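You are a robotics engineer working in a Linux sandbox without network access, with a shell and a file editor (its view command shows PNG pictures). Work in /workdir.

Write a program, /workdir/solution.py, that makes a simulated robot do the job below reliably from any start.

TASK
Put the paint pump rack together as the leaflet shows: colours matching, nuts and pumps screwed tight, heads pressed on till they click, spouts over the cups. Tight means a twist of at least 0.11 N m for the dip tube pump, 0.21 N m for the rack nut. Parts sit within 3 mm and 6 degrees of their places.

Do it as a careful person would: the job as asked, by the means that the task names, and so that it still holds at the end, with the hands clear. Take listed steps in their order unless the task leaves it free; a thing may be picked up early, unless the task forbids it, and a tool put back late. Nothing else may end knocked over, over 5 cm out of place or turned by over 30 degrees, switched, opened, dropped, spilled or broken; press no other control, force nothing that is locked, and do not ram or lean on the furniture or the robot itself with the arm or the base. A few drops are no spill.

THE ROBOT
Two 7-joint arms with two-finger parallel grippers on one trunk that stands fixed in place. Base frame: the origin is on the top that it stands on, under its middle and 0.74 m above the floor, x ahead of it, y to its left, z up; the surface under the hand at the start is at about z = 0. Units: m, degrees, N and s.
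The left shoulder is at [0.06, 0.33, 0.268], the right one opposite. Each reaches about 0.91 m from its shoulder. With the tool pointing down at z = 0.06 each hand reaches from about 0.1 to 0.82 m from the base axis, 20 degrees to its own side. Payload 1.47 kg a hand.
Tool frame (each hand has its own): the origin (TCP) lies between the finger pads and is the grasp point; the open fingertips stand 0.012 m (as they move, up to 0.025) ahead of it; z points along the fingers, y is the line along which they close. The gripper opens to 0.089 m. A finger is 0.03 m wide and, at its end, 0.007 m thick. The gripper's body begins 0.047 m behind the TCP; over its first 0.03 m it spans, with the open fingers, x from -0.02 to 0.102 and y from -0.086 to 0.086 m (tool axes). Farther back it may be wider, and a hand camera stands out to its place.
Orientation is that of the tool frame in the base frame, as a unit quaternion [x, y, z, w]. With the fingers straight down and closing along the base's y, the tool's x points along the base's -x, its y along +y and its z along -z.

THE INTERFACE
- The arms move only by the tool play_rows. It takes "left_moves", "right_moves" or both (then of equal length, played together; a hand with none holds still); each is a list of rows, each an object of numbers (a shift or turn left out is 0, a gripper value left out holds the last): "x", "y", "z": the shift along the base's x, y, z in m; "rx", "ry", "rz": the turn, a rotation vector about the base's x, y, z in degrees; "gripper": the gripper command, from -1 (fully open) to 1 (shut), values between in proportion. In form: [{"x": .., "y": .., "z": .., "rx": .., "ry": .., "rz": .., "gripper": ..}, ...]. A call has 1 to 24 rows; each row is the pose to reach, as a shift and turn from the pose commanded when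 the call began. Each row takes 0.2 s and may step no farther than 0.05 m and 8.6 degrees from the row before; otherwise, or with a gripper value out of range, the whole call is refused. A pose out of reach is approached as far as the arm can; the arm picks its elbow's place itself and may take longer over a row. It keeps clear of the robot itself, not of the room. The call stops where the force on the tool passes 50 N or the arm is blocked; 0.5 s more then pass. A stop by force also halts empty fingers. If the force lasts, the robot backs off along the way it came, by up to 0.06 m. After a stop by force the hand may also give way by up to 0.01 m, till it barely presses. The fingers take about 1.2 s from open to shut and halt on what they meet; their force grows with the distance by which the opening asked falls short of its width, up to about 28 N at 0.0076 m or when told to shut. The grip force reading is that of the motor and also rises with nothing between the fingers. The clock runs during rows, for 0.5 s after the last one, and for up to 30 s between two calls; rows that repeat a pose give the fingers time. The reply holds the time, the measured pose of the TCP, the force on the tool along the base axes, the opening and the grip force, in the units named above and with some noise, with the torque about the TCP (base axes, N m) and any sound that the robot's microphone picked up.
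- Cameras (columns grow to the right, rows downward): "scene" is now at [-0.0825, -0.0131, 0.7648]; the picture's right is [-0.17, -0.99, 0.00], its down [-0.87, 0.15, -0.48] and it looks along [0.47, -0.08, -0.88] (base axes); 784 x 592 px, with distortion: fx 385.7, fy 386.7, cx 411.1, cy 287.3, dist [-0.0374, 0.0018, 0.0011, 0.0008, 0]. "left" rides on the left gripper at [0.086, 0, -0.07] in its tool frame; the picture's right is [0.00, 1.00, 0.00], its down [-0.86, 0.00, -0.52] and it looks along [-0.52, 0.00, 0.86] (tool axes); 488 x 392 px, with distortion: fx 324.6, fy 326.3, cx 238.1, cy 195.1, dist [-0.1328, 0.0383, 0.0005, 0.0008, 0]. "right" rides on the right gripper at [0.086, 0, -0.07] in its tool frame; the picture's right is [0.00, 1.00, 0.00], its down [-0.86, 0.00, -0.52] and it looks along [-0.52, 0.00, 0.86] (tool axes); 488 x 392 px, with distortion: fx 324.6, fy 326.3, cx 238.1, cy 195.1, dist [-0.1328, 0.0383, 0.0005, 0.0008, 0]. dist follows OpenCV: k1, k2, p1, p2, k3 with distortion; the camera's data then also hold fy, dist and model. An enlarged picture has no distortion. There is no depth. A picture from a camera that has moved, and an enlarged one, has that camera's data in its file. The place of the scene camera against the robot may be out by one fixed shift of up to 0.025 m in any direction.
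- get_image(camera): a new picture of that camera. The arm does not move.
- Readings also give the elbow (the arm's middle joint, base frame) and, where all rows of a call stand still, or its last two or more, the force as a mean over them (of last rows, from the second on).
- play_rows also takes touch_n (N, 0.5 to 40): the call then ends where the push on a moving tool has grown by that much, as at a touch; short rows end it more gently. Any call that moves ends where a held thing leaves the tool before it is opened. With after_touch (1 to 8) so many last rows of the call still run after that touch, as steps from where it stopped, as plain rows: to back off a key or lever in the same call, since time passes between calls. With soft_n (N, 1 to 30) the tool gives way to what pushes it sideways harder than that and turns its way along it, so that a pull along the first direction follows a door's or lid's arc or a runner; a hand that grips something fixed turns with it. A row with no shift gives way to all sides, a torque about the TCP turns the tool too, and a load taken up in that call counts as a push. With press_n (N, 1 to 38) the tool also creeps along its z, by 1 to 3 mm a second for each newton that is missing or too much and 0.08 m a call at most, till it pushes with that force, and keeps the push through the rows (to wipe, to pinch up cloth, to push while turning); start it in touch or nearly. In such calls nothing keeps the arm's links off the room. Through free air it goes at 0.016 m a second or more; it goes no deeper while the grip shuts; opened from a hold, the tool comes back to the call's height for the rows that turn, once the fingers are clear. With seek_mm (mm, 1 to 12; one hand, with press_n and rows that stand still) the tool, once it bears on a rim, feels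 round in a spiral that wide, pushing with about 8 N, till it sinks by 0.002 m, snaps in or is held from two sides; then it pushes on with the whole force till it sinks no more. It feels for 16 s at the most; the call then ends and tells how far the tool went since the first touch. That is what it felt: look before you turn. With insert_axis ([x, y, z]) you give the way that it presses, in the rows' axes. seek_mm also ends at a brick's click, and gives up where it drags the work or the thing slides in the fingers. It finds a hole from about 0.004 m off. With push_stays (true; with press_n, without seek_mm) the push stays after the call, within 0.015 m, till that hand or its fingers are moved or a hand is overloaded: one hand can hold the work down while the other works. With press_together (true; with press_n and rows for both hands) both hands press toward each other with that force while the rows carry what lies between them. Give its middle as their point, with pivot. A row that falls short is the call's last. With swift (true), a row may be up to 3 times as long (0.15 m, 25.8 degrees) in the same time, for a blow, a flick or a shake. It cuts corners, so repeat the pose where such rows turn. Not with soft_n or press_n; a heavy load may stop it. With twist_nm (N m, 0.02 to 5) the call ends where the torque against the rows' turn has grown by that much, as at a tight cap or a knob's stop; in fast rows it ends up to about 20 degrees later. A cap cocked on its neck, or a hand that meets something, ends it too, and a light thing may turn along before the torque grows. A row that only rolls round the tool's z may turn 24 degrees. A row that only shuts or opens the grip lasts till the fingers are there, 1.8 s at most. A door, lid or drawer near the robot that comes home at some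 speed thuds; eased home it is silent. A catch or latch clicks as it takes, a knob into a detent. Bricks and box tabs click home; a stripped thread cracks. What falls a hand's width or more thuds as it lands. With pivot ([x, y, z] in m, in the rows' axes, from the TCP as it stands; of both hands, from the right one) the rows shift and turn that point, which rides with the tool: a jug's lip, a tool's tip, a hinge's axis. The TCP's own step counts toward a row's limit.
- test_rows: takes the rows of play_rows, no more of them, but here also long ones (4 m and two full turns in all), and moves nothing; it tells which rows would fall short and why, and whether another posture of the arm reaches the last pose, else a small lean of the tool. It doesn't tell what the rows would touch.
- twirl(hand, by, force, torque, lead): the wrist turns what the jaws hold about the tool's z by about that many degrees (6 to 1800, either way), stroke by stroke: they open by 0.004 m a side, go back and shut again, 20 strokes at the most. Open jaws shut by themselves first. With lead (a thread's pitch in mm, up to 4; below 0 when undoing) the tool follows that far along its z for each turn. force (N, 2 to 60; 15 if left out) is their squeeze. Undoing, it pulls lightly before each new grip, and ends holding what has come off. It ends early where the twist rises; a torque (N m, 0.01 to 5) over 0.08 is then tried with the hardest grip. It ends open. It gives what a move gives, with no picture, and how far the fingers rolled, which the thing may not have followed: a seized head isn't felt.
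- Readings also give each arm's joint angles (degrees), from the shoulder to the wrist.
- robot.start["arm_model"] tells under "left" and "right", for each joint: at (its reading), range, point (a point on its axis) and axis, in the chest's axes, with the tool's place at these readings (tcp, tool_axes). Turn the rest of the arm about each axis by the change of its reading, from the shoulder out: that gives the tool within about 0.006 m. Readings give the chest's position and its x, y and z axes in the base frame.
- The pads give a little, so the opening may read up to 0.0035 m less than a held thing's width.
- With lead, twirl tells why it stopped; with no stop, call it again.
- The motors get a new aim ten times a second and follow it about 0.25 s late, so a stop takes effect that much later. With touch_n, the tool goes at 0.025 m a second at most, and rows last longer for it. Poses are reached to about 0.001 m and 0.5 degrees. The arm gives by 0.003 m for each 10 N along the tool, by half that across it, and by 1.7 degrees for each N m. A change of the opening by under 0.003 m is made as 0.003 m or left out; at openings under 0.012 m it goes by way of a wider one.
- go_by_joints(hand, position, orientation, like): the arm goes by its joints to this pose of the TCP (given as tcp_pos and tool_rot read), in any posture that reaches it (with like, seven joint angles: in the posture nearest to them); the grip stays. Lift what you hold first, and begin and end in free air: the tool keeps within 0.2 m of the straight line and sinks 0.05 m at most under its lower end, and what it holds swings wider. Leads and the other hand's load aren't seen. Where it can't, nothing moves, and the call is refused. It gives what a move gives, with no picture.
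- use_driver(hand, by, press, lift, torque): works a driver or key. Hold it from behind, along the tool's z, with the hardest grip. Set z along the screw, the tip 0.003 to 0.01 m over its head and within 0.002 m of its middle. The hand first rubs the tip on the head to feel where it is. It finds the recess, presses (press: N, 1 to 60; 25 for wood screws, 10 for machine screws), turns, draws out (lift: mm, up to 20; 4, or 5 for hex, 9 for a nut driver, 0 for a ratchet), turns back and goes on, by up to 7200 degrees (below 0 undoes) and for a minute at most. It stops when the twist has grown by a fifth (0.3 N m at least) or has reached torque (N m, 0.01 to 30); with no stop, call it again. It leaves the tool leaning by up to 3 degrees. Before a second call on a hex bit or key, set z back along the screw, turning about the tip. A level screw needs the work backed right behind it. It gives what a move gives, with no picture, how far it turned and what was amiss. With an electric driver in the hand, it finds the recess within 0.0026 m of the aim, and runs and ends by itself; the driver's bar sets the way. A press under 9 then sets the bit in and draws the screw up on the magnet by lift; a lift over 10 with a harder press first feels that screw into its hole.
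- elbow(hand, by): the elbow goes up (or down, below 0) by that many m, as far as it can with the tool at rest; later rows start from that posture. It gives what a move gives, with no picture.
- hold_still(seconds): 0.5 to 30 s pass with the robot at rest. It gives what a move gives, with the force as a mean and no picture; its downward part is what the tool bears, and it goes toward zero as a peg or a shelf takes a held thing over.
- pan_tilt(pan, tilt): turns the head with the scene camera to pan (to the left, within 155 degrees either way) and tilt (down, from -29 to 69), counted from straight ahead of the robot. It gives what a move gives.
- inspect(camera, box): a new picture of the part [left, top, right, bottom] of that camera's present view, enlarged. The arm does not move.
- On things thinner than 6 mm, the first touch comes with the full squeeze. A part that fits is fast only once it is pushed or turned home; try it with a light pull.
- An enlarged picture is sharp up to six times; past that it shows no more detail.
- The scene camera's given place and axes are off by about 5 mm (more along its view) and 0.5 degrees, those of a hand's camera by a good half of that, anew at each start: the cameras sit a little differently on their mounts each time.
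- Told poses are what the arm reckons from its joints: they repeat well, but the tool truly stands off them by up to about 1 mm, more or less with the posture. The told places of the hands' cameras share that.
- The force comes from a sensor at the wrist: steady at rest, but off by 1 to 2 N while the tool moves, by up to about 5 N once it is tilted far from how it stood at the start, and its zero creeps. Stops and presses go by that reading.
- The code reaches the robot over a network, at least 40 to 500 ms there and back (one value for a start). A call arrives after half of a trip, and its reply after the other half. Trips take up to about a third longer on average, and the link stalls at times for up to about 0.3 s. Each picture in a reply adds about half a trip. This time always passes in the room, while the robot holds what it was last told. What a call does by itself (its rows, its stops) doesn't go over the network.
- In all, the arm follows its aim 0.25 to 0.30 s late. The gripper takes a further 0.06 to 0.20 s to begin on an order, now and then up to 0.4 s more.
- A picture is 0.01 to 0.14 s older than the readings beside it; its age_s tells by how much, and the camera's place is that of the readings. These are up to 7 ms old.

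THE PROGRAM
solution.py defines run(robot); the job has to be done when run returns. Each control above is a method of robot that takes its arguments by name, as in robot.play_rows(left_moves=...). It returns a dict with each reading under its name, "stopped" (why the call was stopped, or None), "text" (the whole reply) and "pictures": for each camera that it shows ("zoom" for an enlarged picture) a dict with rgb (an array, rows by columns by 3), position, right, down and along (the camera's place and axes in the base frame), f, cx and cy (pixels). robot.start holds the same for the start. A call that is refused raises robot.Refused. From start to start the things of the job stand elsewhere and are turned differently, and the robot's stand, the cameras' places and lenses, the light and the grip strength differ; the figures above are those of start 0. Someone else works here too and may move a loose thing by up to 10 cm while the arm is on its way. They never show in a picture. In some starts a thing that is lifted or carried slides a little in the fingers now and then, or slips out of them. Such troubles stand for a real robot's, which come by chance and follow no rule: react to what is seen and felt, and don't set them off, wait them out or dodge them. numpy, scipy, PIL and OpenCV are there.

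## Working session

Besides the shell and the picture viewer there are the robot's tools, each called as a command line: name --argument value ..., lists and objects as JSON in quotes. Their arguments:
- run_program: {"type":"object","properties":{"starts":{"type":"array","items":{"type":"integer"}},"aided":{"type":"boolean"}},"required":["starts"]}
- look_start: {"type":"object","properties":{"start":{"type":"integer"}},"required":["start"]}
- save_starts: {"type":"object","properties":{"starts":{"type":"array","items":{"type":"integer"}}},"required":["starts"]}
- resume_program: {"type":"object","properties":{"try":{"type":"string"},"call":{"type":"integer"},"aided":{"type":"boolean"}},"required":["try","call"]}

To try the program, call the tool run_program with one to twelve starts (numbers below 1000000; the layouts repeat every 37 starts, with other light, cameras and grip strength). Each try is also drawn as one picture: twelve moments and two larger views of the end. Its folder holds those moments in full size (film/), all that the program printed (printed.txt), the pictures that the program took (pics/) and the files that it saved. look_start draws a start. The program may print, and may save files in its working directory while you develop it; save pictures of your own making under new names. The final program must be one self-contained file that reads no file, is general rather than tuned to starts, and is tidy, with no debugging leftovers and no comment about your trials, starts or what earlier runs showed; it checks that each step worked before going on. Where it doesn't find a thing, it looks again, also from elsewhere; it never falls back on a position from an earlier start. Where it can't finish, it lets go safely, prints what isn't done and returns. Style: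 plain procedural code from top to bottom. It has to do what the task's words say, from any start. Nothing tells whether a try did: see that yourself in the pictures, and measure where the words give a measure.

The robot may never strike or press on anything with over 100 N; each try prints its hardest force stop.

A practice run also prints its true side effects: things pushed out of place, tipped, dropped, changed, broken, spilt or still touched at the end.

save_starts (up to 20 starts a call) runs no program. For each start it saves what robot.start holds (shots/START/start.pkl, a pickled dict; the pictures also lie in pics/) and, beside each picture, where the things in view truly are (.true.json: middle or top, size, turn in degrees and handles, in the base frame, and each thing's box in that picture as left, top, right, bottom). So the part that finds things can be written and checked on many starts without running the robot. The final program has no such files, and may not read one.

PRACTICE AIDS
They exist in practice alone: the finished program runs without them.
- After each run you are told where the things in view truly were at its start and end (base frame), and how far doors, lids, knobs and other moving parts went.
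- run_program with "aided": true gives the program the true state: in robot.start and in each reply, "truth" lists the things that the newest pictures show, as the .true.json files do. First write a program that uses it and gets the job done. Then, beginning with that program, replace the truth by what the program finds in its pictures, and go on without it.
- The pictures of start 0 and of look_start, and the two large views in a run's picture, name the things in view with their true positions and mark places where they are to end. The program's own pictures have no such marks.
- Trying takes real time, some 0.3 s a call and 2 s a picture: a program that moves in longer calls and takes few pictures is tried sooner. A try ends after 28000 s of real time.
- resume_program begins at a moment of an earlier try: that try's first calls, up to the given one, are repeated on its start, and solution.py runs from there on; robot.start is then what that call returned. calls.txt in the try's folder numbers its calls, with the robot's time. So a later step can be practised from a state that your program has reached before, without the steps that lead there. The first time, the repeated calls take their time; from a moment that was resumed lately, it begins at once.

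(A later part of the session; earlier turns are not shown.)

run_program --starts '[0,2,4,6]'

```text
start 0: the program ran to its end; ended at 2046 s after 947 calls; force stops 0; side effects: none; picture: runs/030_start0/film.png
truly, at the start (base frame, m): pump rack base middle [0.39, -0.05, 0.066], turned -90.0 degrees; square bottle middle [0.382, 0.174, 0.061], turned -170.0 degrees; drip cup middle [0.138, 0.184, 0.02], turned 9.0 degrees; square bottle middle [0.151, -0.047, 0.061], turned -59.0 degrees; drip cup middle [0.504, 0.182, 0.02], turned 179.0 degrees; square bottle middle [0.291, 0.241, 0.061], turned 158.0 degrees; drip cup middle [0.513, 0.262, 0.02], turned -99.0 degrees; neck plate middle [0.28, 0.021, 0.004], turned -89.0 degrees; dip tube pump middle [0.424, -0.52, 0.019], turned -20.0 degrees; pump head middle [0.586, -0.402, 0.014], turned 90.0 degrees; dip tube pump middle [0.517, -0.302, 0.019], turned -168.0 degrees; pump head middle [0.193, -0.264, 0.014], turned 53.0 degrees; dip tube pump middle [0.312, -0.299, 0.015], turned -53.0 degrees; pump head middle [0.17, -0.362, 0.014], turned -21.0 degrees; rack nut middle [0.131, 0.244, 0.01], turned 92.0 degrees; rack nut middle [0.506, -0.159, 0.01], turned 161.0 degrees
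truly, at the end (base frame, m): pump rack base middle [0.39, -0.049, 0.066], turned -90.0 degrees; square bottle middle [0.413, 0.036, 0.078], turned -179.0 degrees; drip cup middle [0.356, 0.036, 0.037], turned 175.0 degrees; square bottle middle [0.414, -0.049, 0.078], turned 2.0 degrees; drip cup middle [0.357, -0.135, 0.037], turned 45.0 degrees; square bottle middle [0.415, -0.134, 0.078], turned -178.0 degrees; drip cup middle [0.356, -0.05, 0.037], turned -157.0 degrees; neck plate middle [0.414, -0.048, 0.118], turned -89.0 degrees; dip tube pump middle [0.413, 0.036, 0.102], turned 157.0 degrees; pump head middle [0.39, 0.036, 0.174], turned -89.0 degrees; dip tube pump middle [0.414, -0.049, 0.102], turned 158.0 degrees; pump head middle [0.391, -0.049, 0.174], turned -90.0 degrees; dip tube pump middle [0.415, -0.134, 0.102], turned 32.0 degrees; pump head middle [0.391, -0.134, 0.174], turned -89.0 degrees; rack nut middle [0.413, 0.101, 0.132], turned -75.0 degrees; rack nut middle [0.415, -0.199, 0.132], turned -172.0 degrees
 -0.0]) w 0.0379
  1773   hold 0.70 ([0.0, 0.2, -0.1], [-0.4, -0.1, 0.0]) w 0.0379
  1779   is_down False [-0.1, 0.2, 8.2] F [-0.5, 0.7, -0.3] w 0.0379 
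  1782   is_down False [0.3, -0.1, 9.2] F [-0.4, 0.7, -0.1] w 0.0379 
  1786   is_down True [-0.5, 0.9, 1.3] F [-0.2, 0.6, -0.2] w 0.0379 
  1789   seat cup 3 ([-0.5, -0.6, 1.2], [-0.4, 0.5, 0.0]) score 0.82 seen 1.84
CP red_head 761 t 1788.8 real 1819
  1789  plan red head  ('right', 0.8, 0.014, 0.029, 'lean', 0, 'way', [0.0, 0.0, 0.03]) cpu 0.1
  1806   recheck stand True ([1.6, 0.2, -0.0], [-0.0, -0.0, 0.1])
  1830   hold 0.71 ([-0.7, -0.0, 2.0], [0.0, 0.1, -0.1]) w 0.0284
  1837   hold 0.75 ([0.1, -0.2, 0.1], [0.0, 0.2, -0.1]) w 0.0284
  1855   push False [-0.2, 0.4, 4.5] F [1.9, -1.5, 20.2]
  1862   ! play_rows heard: snap
  1862   push True [-0.5, 0.1, 10.3] F [2.8, 1.0, 25.0]
  1866   stem_enters True [1.1, 1.2, -9.7] F [1.5, 1.7, 3.8] w 0.0284  snap
  1869   seat red head ([0.5, -0.1, 1.0], [0.6, 0.0, 0.0]) score 0.69 seen 2.34
CP yellow_head 820 t 1868.8 real 1909
  1869  plan yellow head  ('left', 2.5, 0.014, 0.029, 'lean', 0, 'way', [0.0, 0.0, 0.03]) cpu 0.1
  1908   hold 0.83 ([0.9, 0.4, 0.5], [0.2, -0.0, 0.6]) w 0.0284
  1915   hold 0.82 ([-0.1, -0.3, 0.1], [-0.0, 0.0, 0.1]) w 0.0284
  1934   push False [-0.1, -0.6, 6.5] F [-1.0, 2.3, 19.4]
  1937   ! play_rows heard: snap
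  1937   push True [0.0, -0.5, 11.4] F [0.6, 0.2, 18.5]
  1940   stem_enters True [1.1, -1.4, -10.9] F [1.5, -1.1, 3.3] w 0.0284  snap
  1943   seat yellow head ([-0.9, -0.4, -2.4], [-1.1, 0.1, -0.1]) score 0.70 seen 2.28
CP blue_head 874 t 1943.2 real 1996
  1943  plan blue head  None cpu 0.1
  1943  plan blue head relay ('left', 2.2, 0.014, 0.029, 'lean', 15, 'way', [0.0, 0.0, 0.03]) cpu 0.2
  1971   set_down blue head
  1974   hold 0.69 ([0.4, -0.1, 0.8], [-0.1, -0.2, 0.3]) w 0.0288
  1986  plan blue head  ('left', 0.7, 0.014, 0.029, 'lean', 0, 'way', [0.0, 0.0, 0.03]) cpu 0.2
  1990   recheck rack None ([0.0, 0.0, 0.0], [-0.0, 0.0, -0.0])
  2012   hold 0.70 ([0.0, 0.1, -0.3], [0.1, 0.3, 0.4]) w 0.0288
  2019   hold 0.74 ([0.0, 0.1, -0.2], [-0.0, 0.2, -0.1]) w 0.0288
  2036   ! play_rows heard: snap
  2036   push True [0.3, 0.4, 10.5] F [1.4, 0.2, 10.5]
  2036   push True [0.3, 0.4, 10.5] F [1.4, 0.2, 10.5]
  2038   stem_enters True [0.6, -0.7, -9.8] F [1.0, -0.7, 2.8] w 0.0288  snap
  2041   seat blue head ([-0.1, -0.3, 0.6], [-0.4, -0.2, 0.3]) score 0.80 seen 2.31
The rack is put together.
CP end 944 t 2045.7 real 2106

start 2: the program ran to its end; ended at 1797 s after 802 calls; force stops 0; side effects: none; picture: runs/030_start2/film.png
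truly, at the start (base frame, m): pump rack base middle [0.433, 0.176, 0.066], turned -91.0 degrees; square bottle middle [0.505, 0.562, 0.061], turned -128.0 degrees; drip cup middle [0.304, 0.275, 0.02], turned 86.0 degrees; square bottle middle [0.386, 0.446, 0.061], turned 177.0 degrees; drip cup middle [0.304, 0.178, 0.02], turned -104.0 degrees; neck plate middle [0.155, 0.012, 0.004], turned -108.0 degrees; dip tube pump middle [0.533, -0.317, 0.015], turned -36.0 degrees; pump head middle [0.32, -0.213, 0.014], turned -77.0 degrees; dip tube pump middle [0.309, -0.028, 0.015], turned 4.0 degrees; pump head middle [0.509, -0.143, 0.014], turned 159.0 degrees; dip tube pump middle [0.223, 0.008, 0.019], turned -6.0 degrees; pump head middle [0.326, -0.126, 0.014], turned -51.0 degrees; rack nut middle [0.471, 0.447, 0.01], turned 21.0 degrees; rack nut middle [0.23, -0.218, 0.01], turned 25.0 degrees; leaflet middle [0.638, 0.146, 0.133], turned -90.0 degrees; drying stand middle [0.421, -0.21, 0.054], turned -90.0 degrees
truly, at the end (base frame, m): pump rack base middle [0.431, 0.177, 0.066], turned -91.0 degrees; square bottle middle [0.457, 0.262, 0.078], turned -91.0 degrees; drip cup middle [0.395, 0.092, 0.037], turned -52.0 degrees; square bottle middle [0.455, 0.176, 0.078], turned -180.0 degrees; drip cup middle [0.399, 0.262, 0.037], turned 16.0 degrees; square bottle middle [0.453, 0.091, 0.078], turned 179.0 degrees; drip cup middle [0.397, 0.177, 0.037], turned -101.0 degrees; neck plate middle [0.456, 0.176, 0.118], turned -91.0 degrees; dip tube pump middle [0.457, 0.262, 0.102], turned 76.0 degrees; pump head middle [0.434, 0.262, 0.173], turned -91.0 degrees; dip tube pump middle [0.455, 0.176, 0.102], turned 94.0 degrees; pump head middle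 [0.432, 0.177, 0.174], turned -91.0 degrees; dip tube pump middle [0.453, 0.091, 0.102], turned 92.0 degrees; pump head middle [0.43, 0.092, 0.173], turned -92.0 degrees; rack nut middle [0.452, 0.026, 0.132], turned -152.0 degrees; rack nut middle [0.458, 0.326, 0.132], turned 8.0 degrees
0.6] F [0.3, -0.8, -0.6] w 0.0381 
  1507   seat cup 2 ([0.0, 0.2, 0.3], [0.2, -0.0, -0.0]) score 0.84 seen 2.50
CP cup_3 602 t 1507.2 real 1536
  1507  plan cup 3  ('right', 2.0, 0.014, 0.038, 'lean', 12, 'way', [0.0, 0.0, 0.03]) cpu 0.9
  1547   hold 0.55 ([0.8, 0.9, 0.9], [0.3, -0.7, -0.1]) w 0.0389
  1554   hold 0.68 ([-0.0, -0.2, 0.0], [0.2, -0.2, -0.0]) w 0.0389
  1560   is_down False [-0.3, -0.5, 8.8] F [-0.5, 0.3, 0.9] w 0.0389 
  1563   is_down False [-0.1, -0.2, 9.0] F [-0.6, 0.9, 0.5] w 0.0389 
  1567   is_down True [0.5, -0.8, 1.1] F [-0.2, 0.2, 1.0] w 0.0389 
  1570   seat cup 3 ([0.2, 0.9, 1.5], [0.3, -0.0, -0.0]) score 0.79 seen 2.50
CP red_head 643 t 1570.5 real 1587
  1570  plan red head  ('left', 3.8, 0.014, 0.029, 'lean', 0, 'way', [0.0, 0.0, 0.03]) cpu 0.6
  1615   hold 0.66 ([-0.5, -0.4, 1.4], [0.1, 0.9, -2.8]) w 0.0297
  1622   hold 0.61 ([-0.4, -0.2, 0.4], [0.0, 0.7, -0.4]) w 0.0297
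  1642   push False [-0.7, 0.1, 5.7] F [-2.8, -6.0, 19.9]
  1647   ! play_rows heard: snap
  1647   push True [-0.5, 0.7, 11.5] F [0.1, -4.8, 21.0]
  1650   stem_enters True [2.2, -0.7, -10.9] F [0.9, -3.0, 3.6] w 0.0289  snap
  1654   seat red head ([-0.4, -0.3, 0.6], [-1.4, 0.5, -0.0]) score 0.69 seen 2.26
CP yellow_head 700 t 1653.8 real 1678
  1654  plan yellow head  ('left', 4.5, 0.014, 0.029, 'lean', 0, 'way', [0.0, 0.0, 0.03]) cpu 0.4
  1684   hold 0.77 ([1.2, -1.1, 0.5], [-0.2, -0.2, -0.4]) w 0.0289
  1692   hold 0.77 ([0.2, 0.1, -0.4], [0.0, 0.1, -0.1]) w 0.0289
  1710   ! play_rows heard: snap
  1710   push True [-0.3, -0.1, 9.9] F [0.8, -0.8, 13.4]
  1710   push True [-0.3, -0.1, 9.9] F [0.8, -0.8, 13.4]
  1712   stem_enters True [0.5, -0.3, -10.2] F [5.3, -3.0, 0.9] w 0.0289  snap
  1716   seat yellow head ([-0.6, 0.5, -1.6], [0.2, -0.9, -0.3]) score 0.57 seen 2.28
CP blue_head 745 t 1715.8 real 1754
  1716  plan blue head  ('right', 3.4, 0.014, 0.029, 'lean', 0, 'way', [0.0, 0.0, 0.03]) cpu 0.2
  1730   recheck stand True ([-1.6, -0.5, -0.0], [0.0, 0.0, 0.3])
  1755   hold 0.66 ([0.4, -0.6, 0.7], [-0.2, -0.0, 0.2]) w 0.0289
  1762   hold 0.69 ([0.1, -0.1, 0.2], [0.1, -0.0, -0.2]) w 0.0289
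  1783   push False [-0.1, 0.2, 6.8] F [0.1, -0.6, 20.3]
  1785   ! play_rows heard: snap
  1785   push True [0.6, 0.1, 11.2] F [1.8, 1.6, 17.6]
  1788   stem_enters True [0.6, 1.6, -10.5] F [2.4, 1.8, 3.9] w 0.0289  snap
  1792   seat blue head ([-0.9, 0.3, 0.0], [0.2, 0.2, -0.4]) score 0.66 seen 2.23
The rack is put together.
CP end 800 t 1796.9 real 1849

start 4: the program ran to its end; ended at 1841 s after 873 calls; force stops 0; side effects: none; picture: runs/030_start4/film.png
truly, at the start (base frame, m): pump rack base middle [0.412, 0.189, 0.066], turned -96.0 degrees; square bottle middle [0.448, 0.632, 0.061], turned -142.0 degrees; drip cup middle [0.185, 0.385, 0.02], turned 103.0 degrees; square bottle middle [0.248, 0.532, 0.061], turned 147.0 degrees; drip cup middle [0.313, 0.445, 0.02], turned -119.0 degrees; square bottle middle [0.4, 0.489, 0.061], turned 132.0 degrees; drip cup middle [0.252, 0.361, 0.02], turned -161.0 degrees; neck plate middle [0.271, 0.147, 0.004], turned -88.0 degrees; dip tube pump middle [0.156, -0.162, 0.019], turned -50.0 degrees; pump head middle [0.247, -0.281, 0.014], turned -99.0 degrees; dip tube pump middle [0.327, -0.282, 0.019], turned -121.0 degrees; pump head middle [0.177, -0.089, 0.014], turned -96.0 degrees; dip tube pump middle [0.225, -0.166, 0.017], turned -37.0 degrees; pump head middle [0.16, 0.002, 0.014], turned -133.0 degrees; rack nut middle [0.173, 0.282, 0.01], turned 50.0 degrees; rack nut middle [0.481, -0.033, 0.01], turned -147.0 degrees
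truly, at the end (base frame, m): pump rack base middle [0.412, 0.189, 0.066], turned -96.0 degrees; square bottle middle [0.445, 0.272, 0.078], turned 85.0 degrees; drip cup middle [0.37, 0.108, 0.037], turned -56.0 degrees; square bottle middle [0.436, 0.187, 0.078], turned 85.0 degrees; drip cup middle [0.378, 0.193, 0.037], turned 22.0 degrees; square bottle middle [0.427, 0.103, 0.078], turned 84.0 degrees; drip cup middle [0.387, 0.277, 0.037], turned 59.0 degrees; neck plate middle [0.435, 0.187, 0.118], turned -96.0 degrees; dip tube pump middle [0.445, 0.272, 0.102], turned -158.0 degrees; pump head middle [0.422, 0.274, 0.174], turned -97.0 degrees; dip tube pump middle [0.436, 0.187, 0.102], turned -78.0 degrees; pump head middle [0.413, 0.189, 0.174], turned -95.0 degrees; dip tube pump middle [0.427, 0.103, 0.102], turned -29.0 degrees; pump head middle [0.404, 0.105, 0.174], turned -96.0 degrees; rack nut middle [0.452, 0.336, 0.132], turned -23.0 degrees; rack nut middle [0.421, 0.038, 0.132], turned -113.0 degrees
551   seat cup 2 ([0.8, 0.7, 1.5], [0.2, -0.2, -0.0]) score 0.77 seen 2.50
CP cup_3 664 t 1550.8 real 1517
  1551  plan cup 3  ('right', 2.5, 0.014, 0.038, 'lean', 12, 'way', [0.0, 0.0, 0.03]) cpu 1.5
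REFUSED go_by_joints it found no way there; nothing moved
REFUSED go_by_joints it found no way there; nothing moved
  1600   hold 0.62 ([-0.2, 0.1, 1.7], [-0.4, -0.3, -0.0]) w 0.0387
  1607   hold 0.74 ([0.0, 0.2, -0.3], [-0.2, -0.3, 0.0]) w 0.0387
  1613   is_down False [-0.1, -0.5, 7.7] F [1.5, 0.0, -0.5] w 0.0387 
  1617   is_down False [-0.2, 0.2, 8.8] F [1.4, -0.1, -0.1] w 0.0387 
  1621   is_down True [-0.9, -0.7, 1.1] F [1.9, 1.2, 0.3] w 0.0387 
  1624   seat cup 3 ([0.6, -0.1, 1.5], [0.1, -0.1, -0.0]) score 0.84 seen 2.48
CP red_head 708 t 1623.8 real 1572
  1624  plan red head  ('left', 0.7, 0.014, 0.029, 'lean', 0, 'way', [0.0, 0.0, 0.03]) cpu 0.2
  1663   hold 0.68 ([-0.2, -0.0, 0.1], [0.0, -0.1, 0.7]) w 0.0283
  1670   hold 0.64 ([0.0, -0.3, 0.5], [-0.1, 0.3, 0.2]) w 0.0283
  1688   push False [1.1, 0.2, 5.7] F [-1.7, 1.3, 20.6]
  1694   ! play_rows heard: snap
  1694   push True [0.2, -0.1, 11.0] F [3.7, -0.7, 23.8]
  1698   stem_enters True [1.6, 0.3, -10.7] F [0.7, 0.3, 2.1] w 0.0283  snap
  1702   seat red head ([1.2, -0.3, -0.1], [-0.4, -1.1, -0.6]) score 0.74 seen 1.18
CP yellow_head 764 t 1701.6 real 1660
  1702  plan yellow head  ('left', 0.6, 0.014, 0.029, 'lean', 0, 'way', [0.0, 0.0, 0.03]) cpu 0.1
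  1732   hold 0.69 ([-0.2, 0.2, 0.9], [0.2, 0.4, -0.3]) w 0.0289
  1740   hold 0.69 ([-0.4, 0.1, 0.6], [0.2, 0.3, 0.3]) w 0.0283
  1759   push False [0.7, 0.1, 5.6] F [-1.0, 0.7, 20.3]
  1765   ! play_rows heard: snap
  1765   push True [0.3, 0.3, 11.1] F [3.3, -1.2, 23.8]
  1769   stem_enters True [1.8, -0.2, -11.0] F [0.5, -0.2, 1.6] w 0.0283  snap
  1772   seat yellow head ([0.2, 0.1, -0.1], [1.4, 0.2, 0.7]) score 0.82 seen 2.26
CP blue_head 817 t 1772.5 real 1754
  1772  plan blue head  ('left', 0.5, 0.014, 0.029, 'lean', 0, 'way', [0.0, 0.0, 0.03]) cpu 0.1
  1800   hold 0.71 ([0.4, -0.2, 0.2], [-0.0, 0.1, 0.0]) w 0.0283
  1807   hold 0.67 ([0.1, -0.2, 0.1], [-0.0, 0.0, 0.1]) w 0.0283
  1826   push False [0.5, 0.3, 6.4] F [-1.1, 1.8, 19.1]
  1829   ! play_rows heard: snap
  1829   push True [0.3, 0.2, 10.6] F [1.2, 0.7, 18.4]
  1832   stem_enters True [1.2, -0.9, -10.2] F [0.5, 0.1, 2.2] w 0.0283  snap
  1836   seat blue head ([0.5, -0.4, 0.3], [0.2, -1.0, -0.5]) score 0.77 seen 2.31
The rack is put together.
CP end 868 t 1841.0 real 1837

start 6: the program ran to its end; ended at 1658 s after 821 calls; force stops 0; side effects: none; picture: runs/030_start6/film.png
truly, at the start (base frame, m): pump rack base middle [0.395, 0.14, 0.066], turned -88.0 degrees; square bottle middle [0.512, 0.583, 0.061], turned 158.0 degrees; drip cup middle [0.263, 0.499, 0.02], turned 27.0 degrees; square bottle middle [0.62, 0.363, 0.061], turned -87.0 degrees; drip cup middle [0.477, 0.455, 0.02], turned 117.0 degrees; square bottle middle [0.253, 0.608, 0.061], turned -84.0 degrees; drip cup middle [0.307, 0.421, 0.02], turned 7.0 degrees; neck plate middle [0.217, 0.145, 0.004], turned -112.0 degrees; dip tube pump middle [0.377, -0.356, 0.019], turned 171.0 degrees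; pump head middle [0.178, -0.234, 0.014], turned -68.0 degrees; dip tube pump middle [0.528, -0.281, 0.015], turned 85.0 degrees; pump head middle [0.29, -0.218, 0.014], turned 172.0 degrees; dip tube pump middle [0.528, -0.187, 0.019], turned 159.0 degrees; pump head middle [0.307, -0.099, 0.014], turned 15.0 degrees; rack nut middle [0.375, 0.427, 0.01], turned -120.0 degrees; rack nut middle [0.2, -0.061, 0.01], turned 176.0 degrees
truly, at the end (base frame, m): pump rack base middle [0.395, 0.14, 0.066], turned -87.0 degrees; square bottle middle [0.415, 0.226, 0.078], turned -177.0 degrees; drip cup middle [0.366, 0.054, 0.037], turned 164.0 degrees; square bottle middle [0.42, 0.141, 0.078], turned -87.0 degrees; drip cup middle [0.362, 0.139, 0.037], turned 59.0 degrees; square bottle middle [0.423, 0.056, 0.078], turned -176.0 degrees; drip cup middle [0.357, 0.223, 0.037], turned 175.0 degrees; neck plate middle [0.419, 0.142, 0.118], turned -87.0 degrees; dip tube pump middle [0.415, 0.226, 0.102], turned 32.0 degrees; pump head middle [0.392, 0.225, 0.173], turned -87.0 degrees; dip tube pump middle [0.42, 0.141, 0.102], turned 144.0 degrees; pump head middle [0.396, 0.14, 0.173], turned -88.0 degrees; dip tube pump middle [0.423, 0.056, 0.102], turned -73.0 degrees; pump head middle [0.4, 0.055, 0.174], turned -87.0 degrees; rack nut middle [0.412, 0.291, 0.132], turned 91.0 degrees; rack nut middle [0.426, -0.009, 0.132], turned -109.0 degrees
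, -0.6, 1.8], [-0.6, 0.5, 0.0]) score 0.83 seen 2.03
CP cup_3 620 t 1414.0 real 1360
  1414  plan cup 3  ('left', 2.4, 0.014, 0.038, 'lean', 12, 'way', [0.0, 0.0, 0.03]) cpu 1.5
  1446   hold 0.53 ([0.8, 0.6, 0.7], [-0.2, -0.5, -0.0]) w 0.0383
  1452   hold 0.66 ([0.2, 0.2, -0.2], [0.1, -0.1, 0.0]) w 0.0383
  1456   is_down False [-0.1, 0.2, 8.4] F [-0.4, -0.2, 0.0] w 0.0383 
  1460   is_down False [-0.2, -0.1, 9.1] F [-0.2, 0.0, 0.5] w 0.0383 
  1463   is_down True [-0.5, -0.4, 0.8] F [-0.2, 0.4, 0.7] w 0.0383 
  1466   seat cup 3 ([1.2, 0.8, 1.9], [0.2, -0.2, -0.0]) score 0.86 seen 2.50
CP red_head 659 t 1466.3 real 1411
  1466  plan red head  ('left', 1.3, 0.014, 0.029, 'lean', 0, 'way', [0.0, 0.0, 0.03]) cpu 0.1
  1497   hold 0.65 ([-0.7, 0.4, 0.3], [0.0, -0.0, -0.1]) w 0.0284
  1503   hold 0.71 ([-0.4, 0.0, 0.6], [0.0, 0.1, -0.0]) w 0.0284
  1518   push False [0.6, 0.2, 5.8] F [-2.3, 0.3, 20.6]
  1523   ! play_rows heard: snap
  1523   push True [0.4, 0.2, 10.8] F [0.9, 0.7, 22.4]
  1525   stem_enters True [1.9, -0.8, -10.4] F [1.9, -1.1, 3.4] w 0.0284  snap
  1528   seat red head ([0.3, -0.3, 0.2], [-0.4, -0.6, -0.3]) score 0.78 seen 2.26
CP yellow_head 710 t 1527.9 real 1494
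  1528  plan yellow head  ('left', 0.6, 0.014, 0.029, 'lean', 0, 'way', [0.0, 0.0, 0.03]) cpu 0.1
  1533   recheck blue head True ([-1.6, 0.3, 0.0], [-0.0, 0.0, 0.1])
  1554   hold 0.66 ([-0.9, 0.5, 0.1], [0.0, 0.1, 0.3]) w 0.0284
  1560   hold 0.73 ([-0.4, 0.0, 0.2], [0.0, 0.2, 0.0]) w 0.0284
  1576   push False [0.6, 0.1, 6.2] F [-0.1, 2.4, 21.2]
  1580   ! play_rows heard: snap
  1580   push True [0.1, 0.2, 10.9] F [1.3, 1.4, 22.7]
  1583   stem_enters True [0.8, -0.9, -10.6] F [-0.6, 0.3, 1.3] w 0.0284  snap
  1586   seat yellow head ([0.2, -0.5, -0.6], [-0.2, 0.3, -0.2]) score 0.82 seen 2.26
CP blue_head 761 t 1585.9 real 1567
  1586  plan blue head  ('right', 0.7, 0.014, 0.029, 'lean', 0, 'way', [0.0, 0.0, 0.03]) cpu 0.2
  1599   recheck stand True ([1.7, -0.5, -0.0], [-0.0, -0.0, 0.1])
  1620   hold 0.61 ([0.2, -0.1, 0.3], [0.0, 0.2, 0.8]) w 0.0284
  1626   hold 0.65 ([-0.1, 0.0, -0.0], [-0.1, 0.1, -0.3]) w 0.0284
  1644   push False [0.3, -0.4, 5.8] F [-2.2, 0.1, 19.1]
  1648   ! play_rows heard: snap
  1648   push True [0.6, -0.2, 11.4] F [-0.9, 2.0, 20.7]
  1652   stem_enters True [0.8, 1.1, -10.9] F [-0.3, 1.5, 2.7] w 0.0284  snap
  1654   seat blue head ([0.4, -0.3, -0.4], [0.1, -0.0, 0.2]) score 0.70 seen 2.26
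The rack is put together.
CP end 819 t 1658.3 real 1656
```

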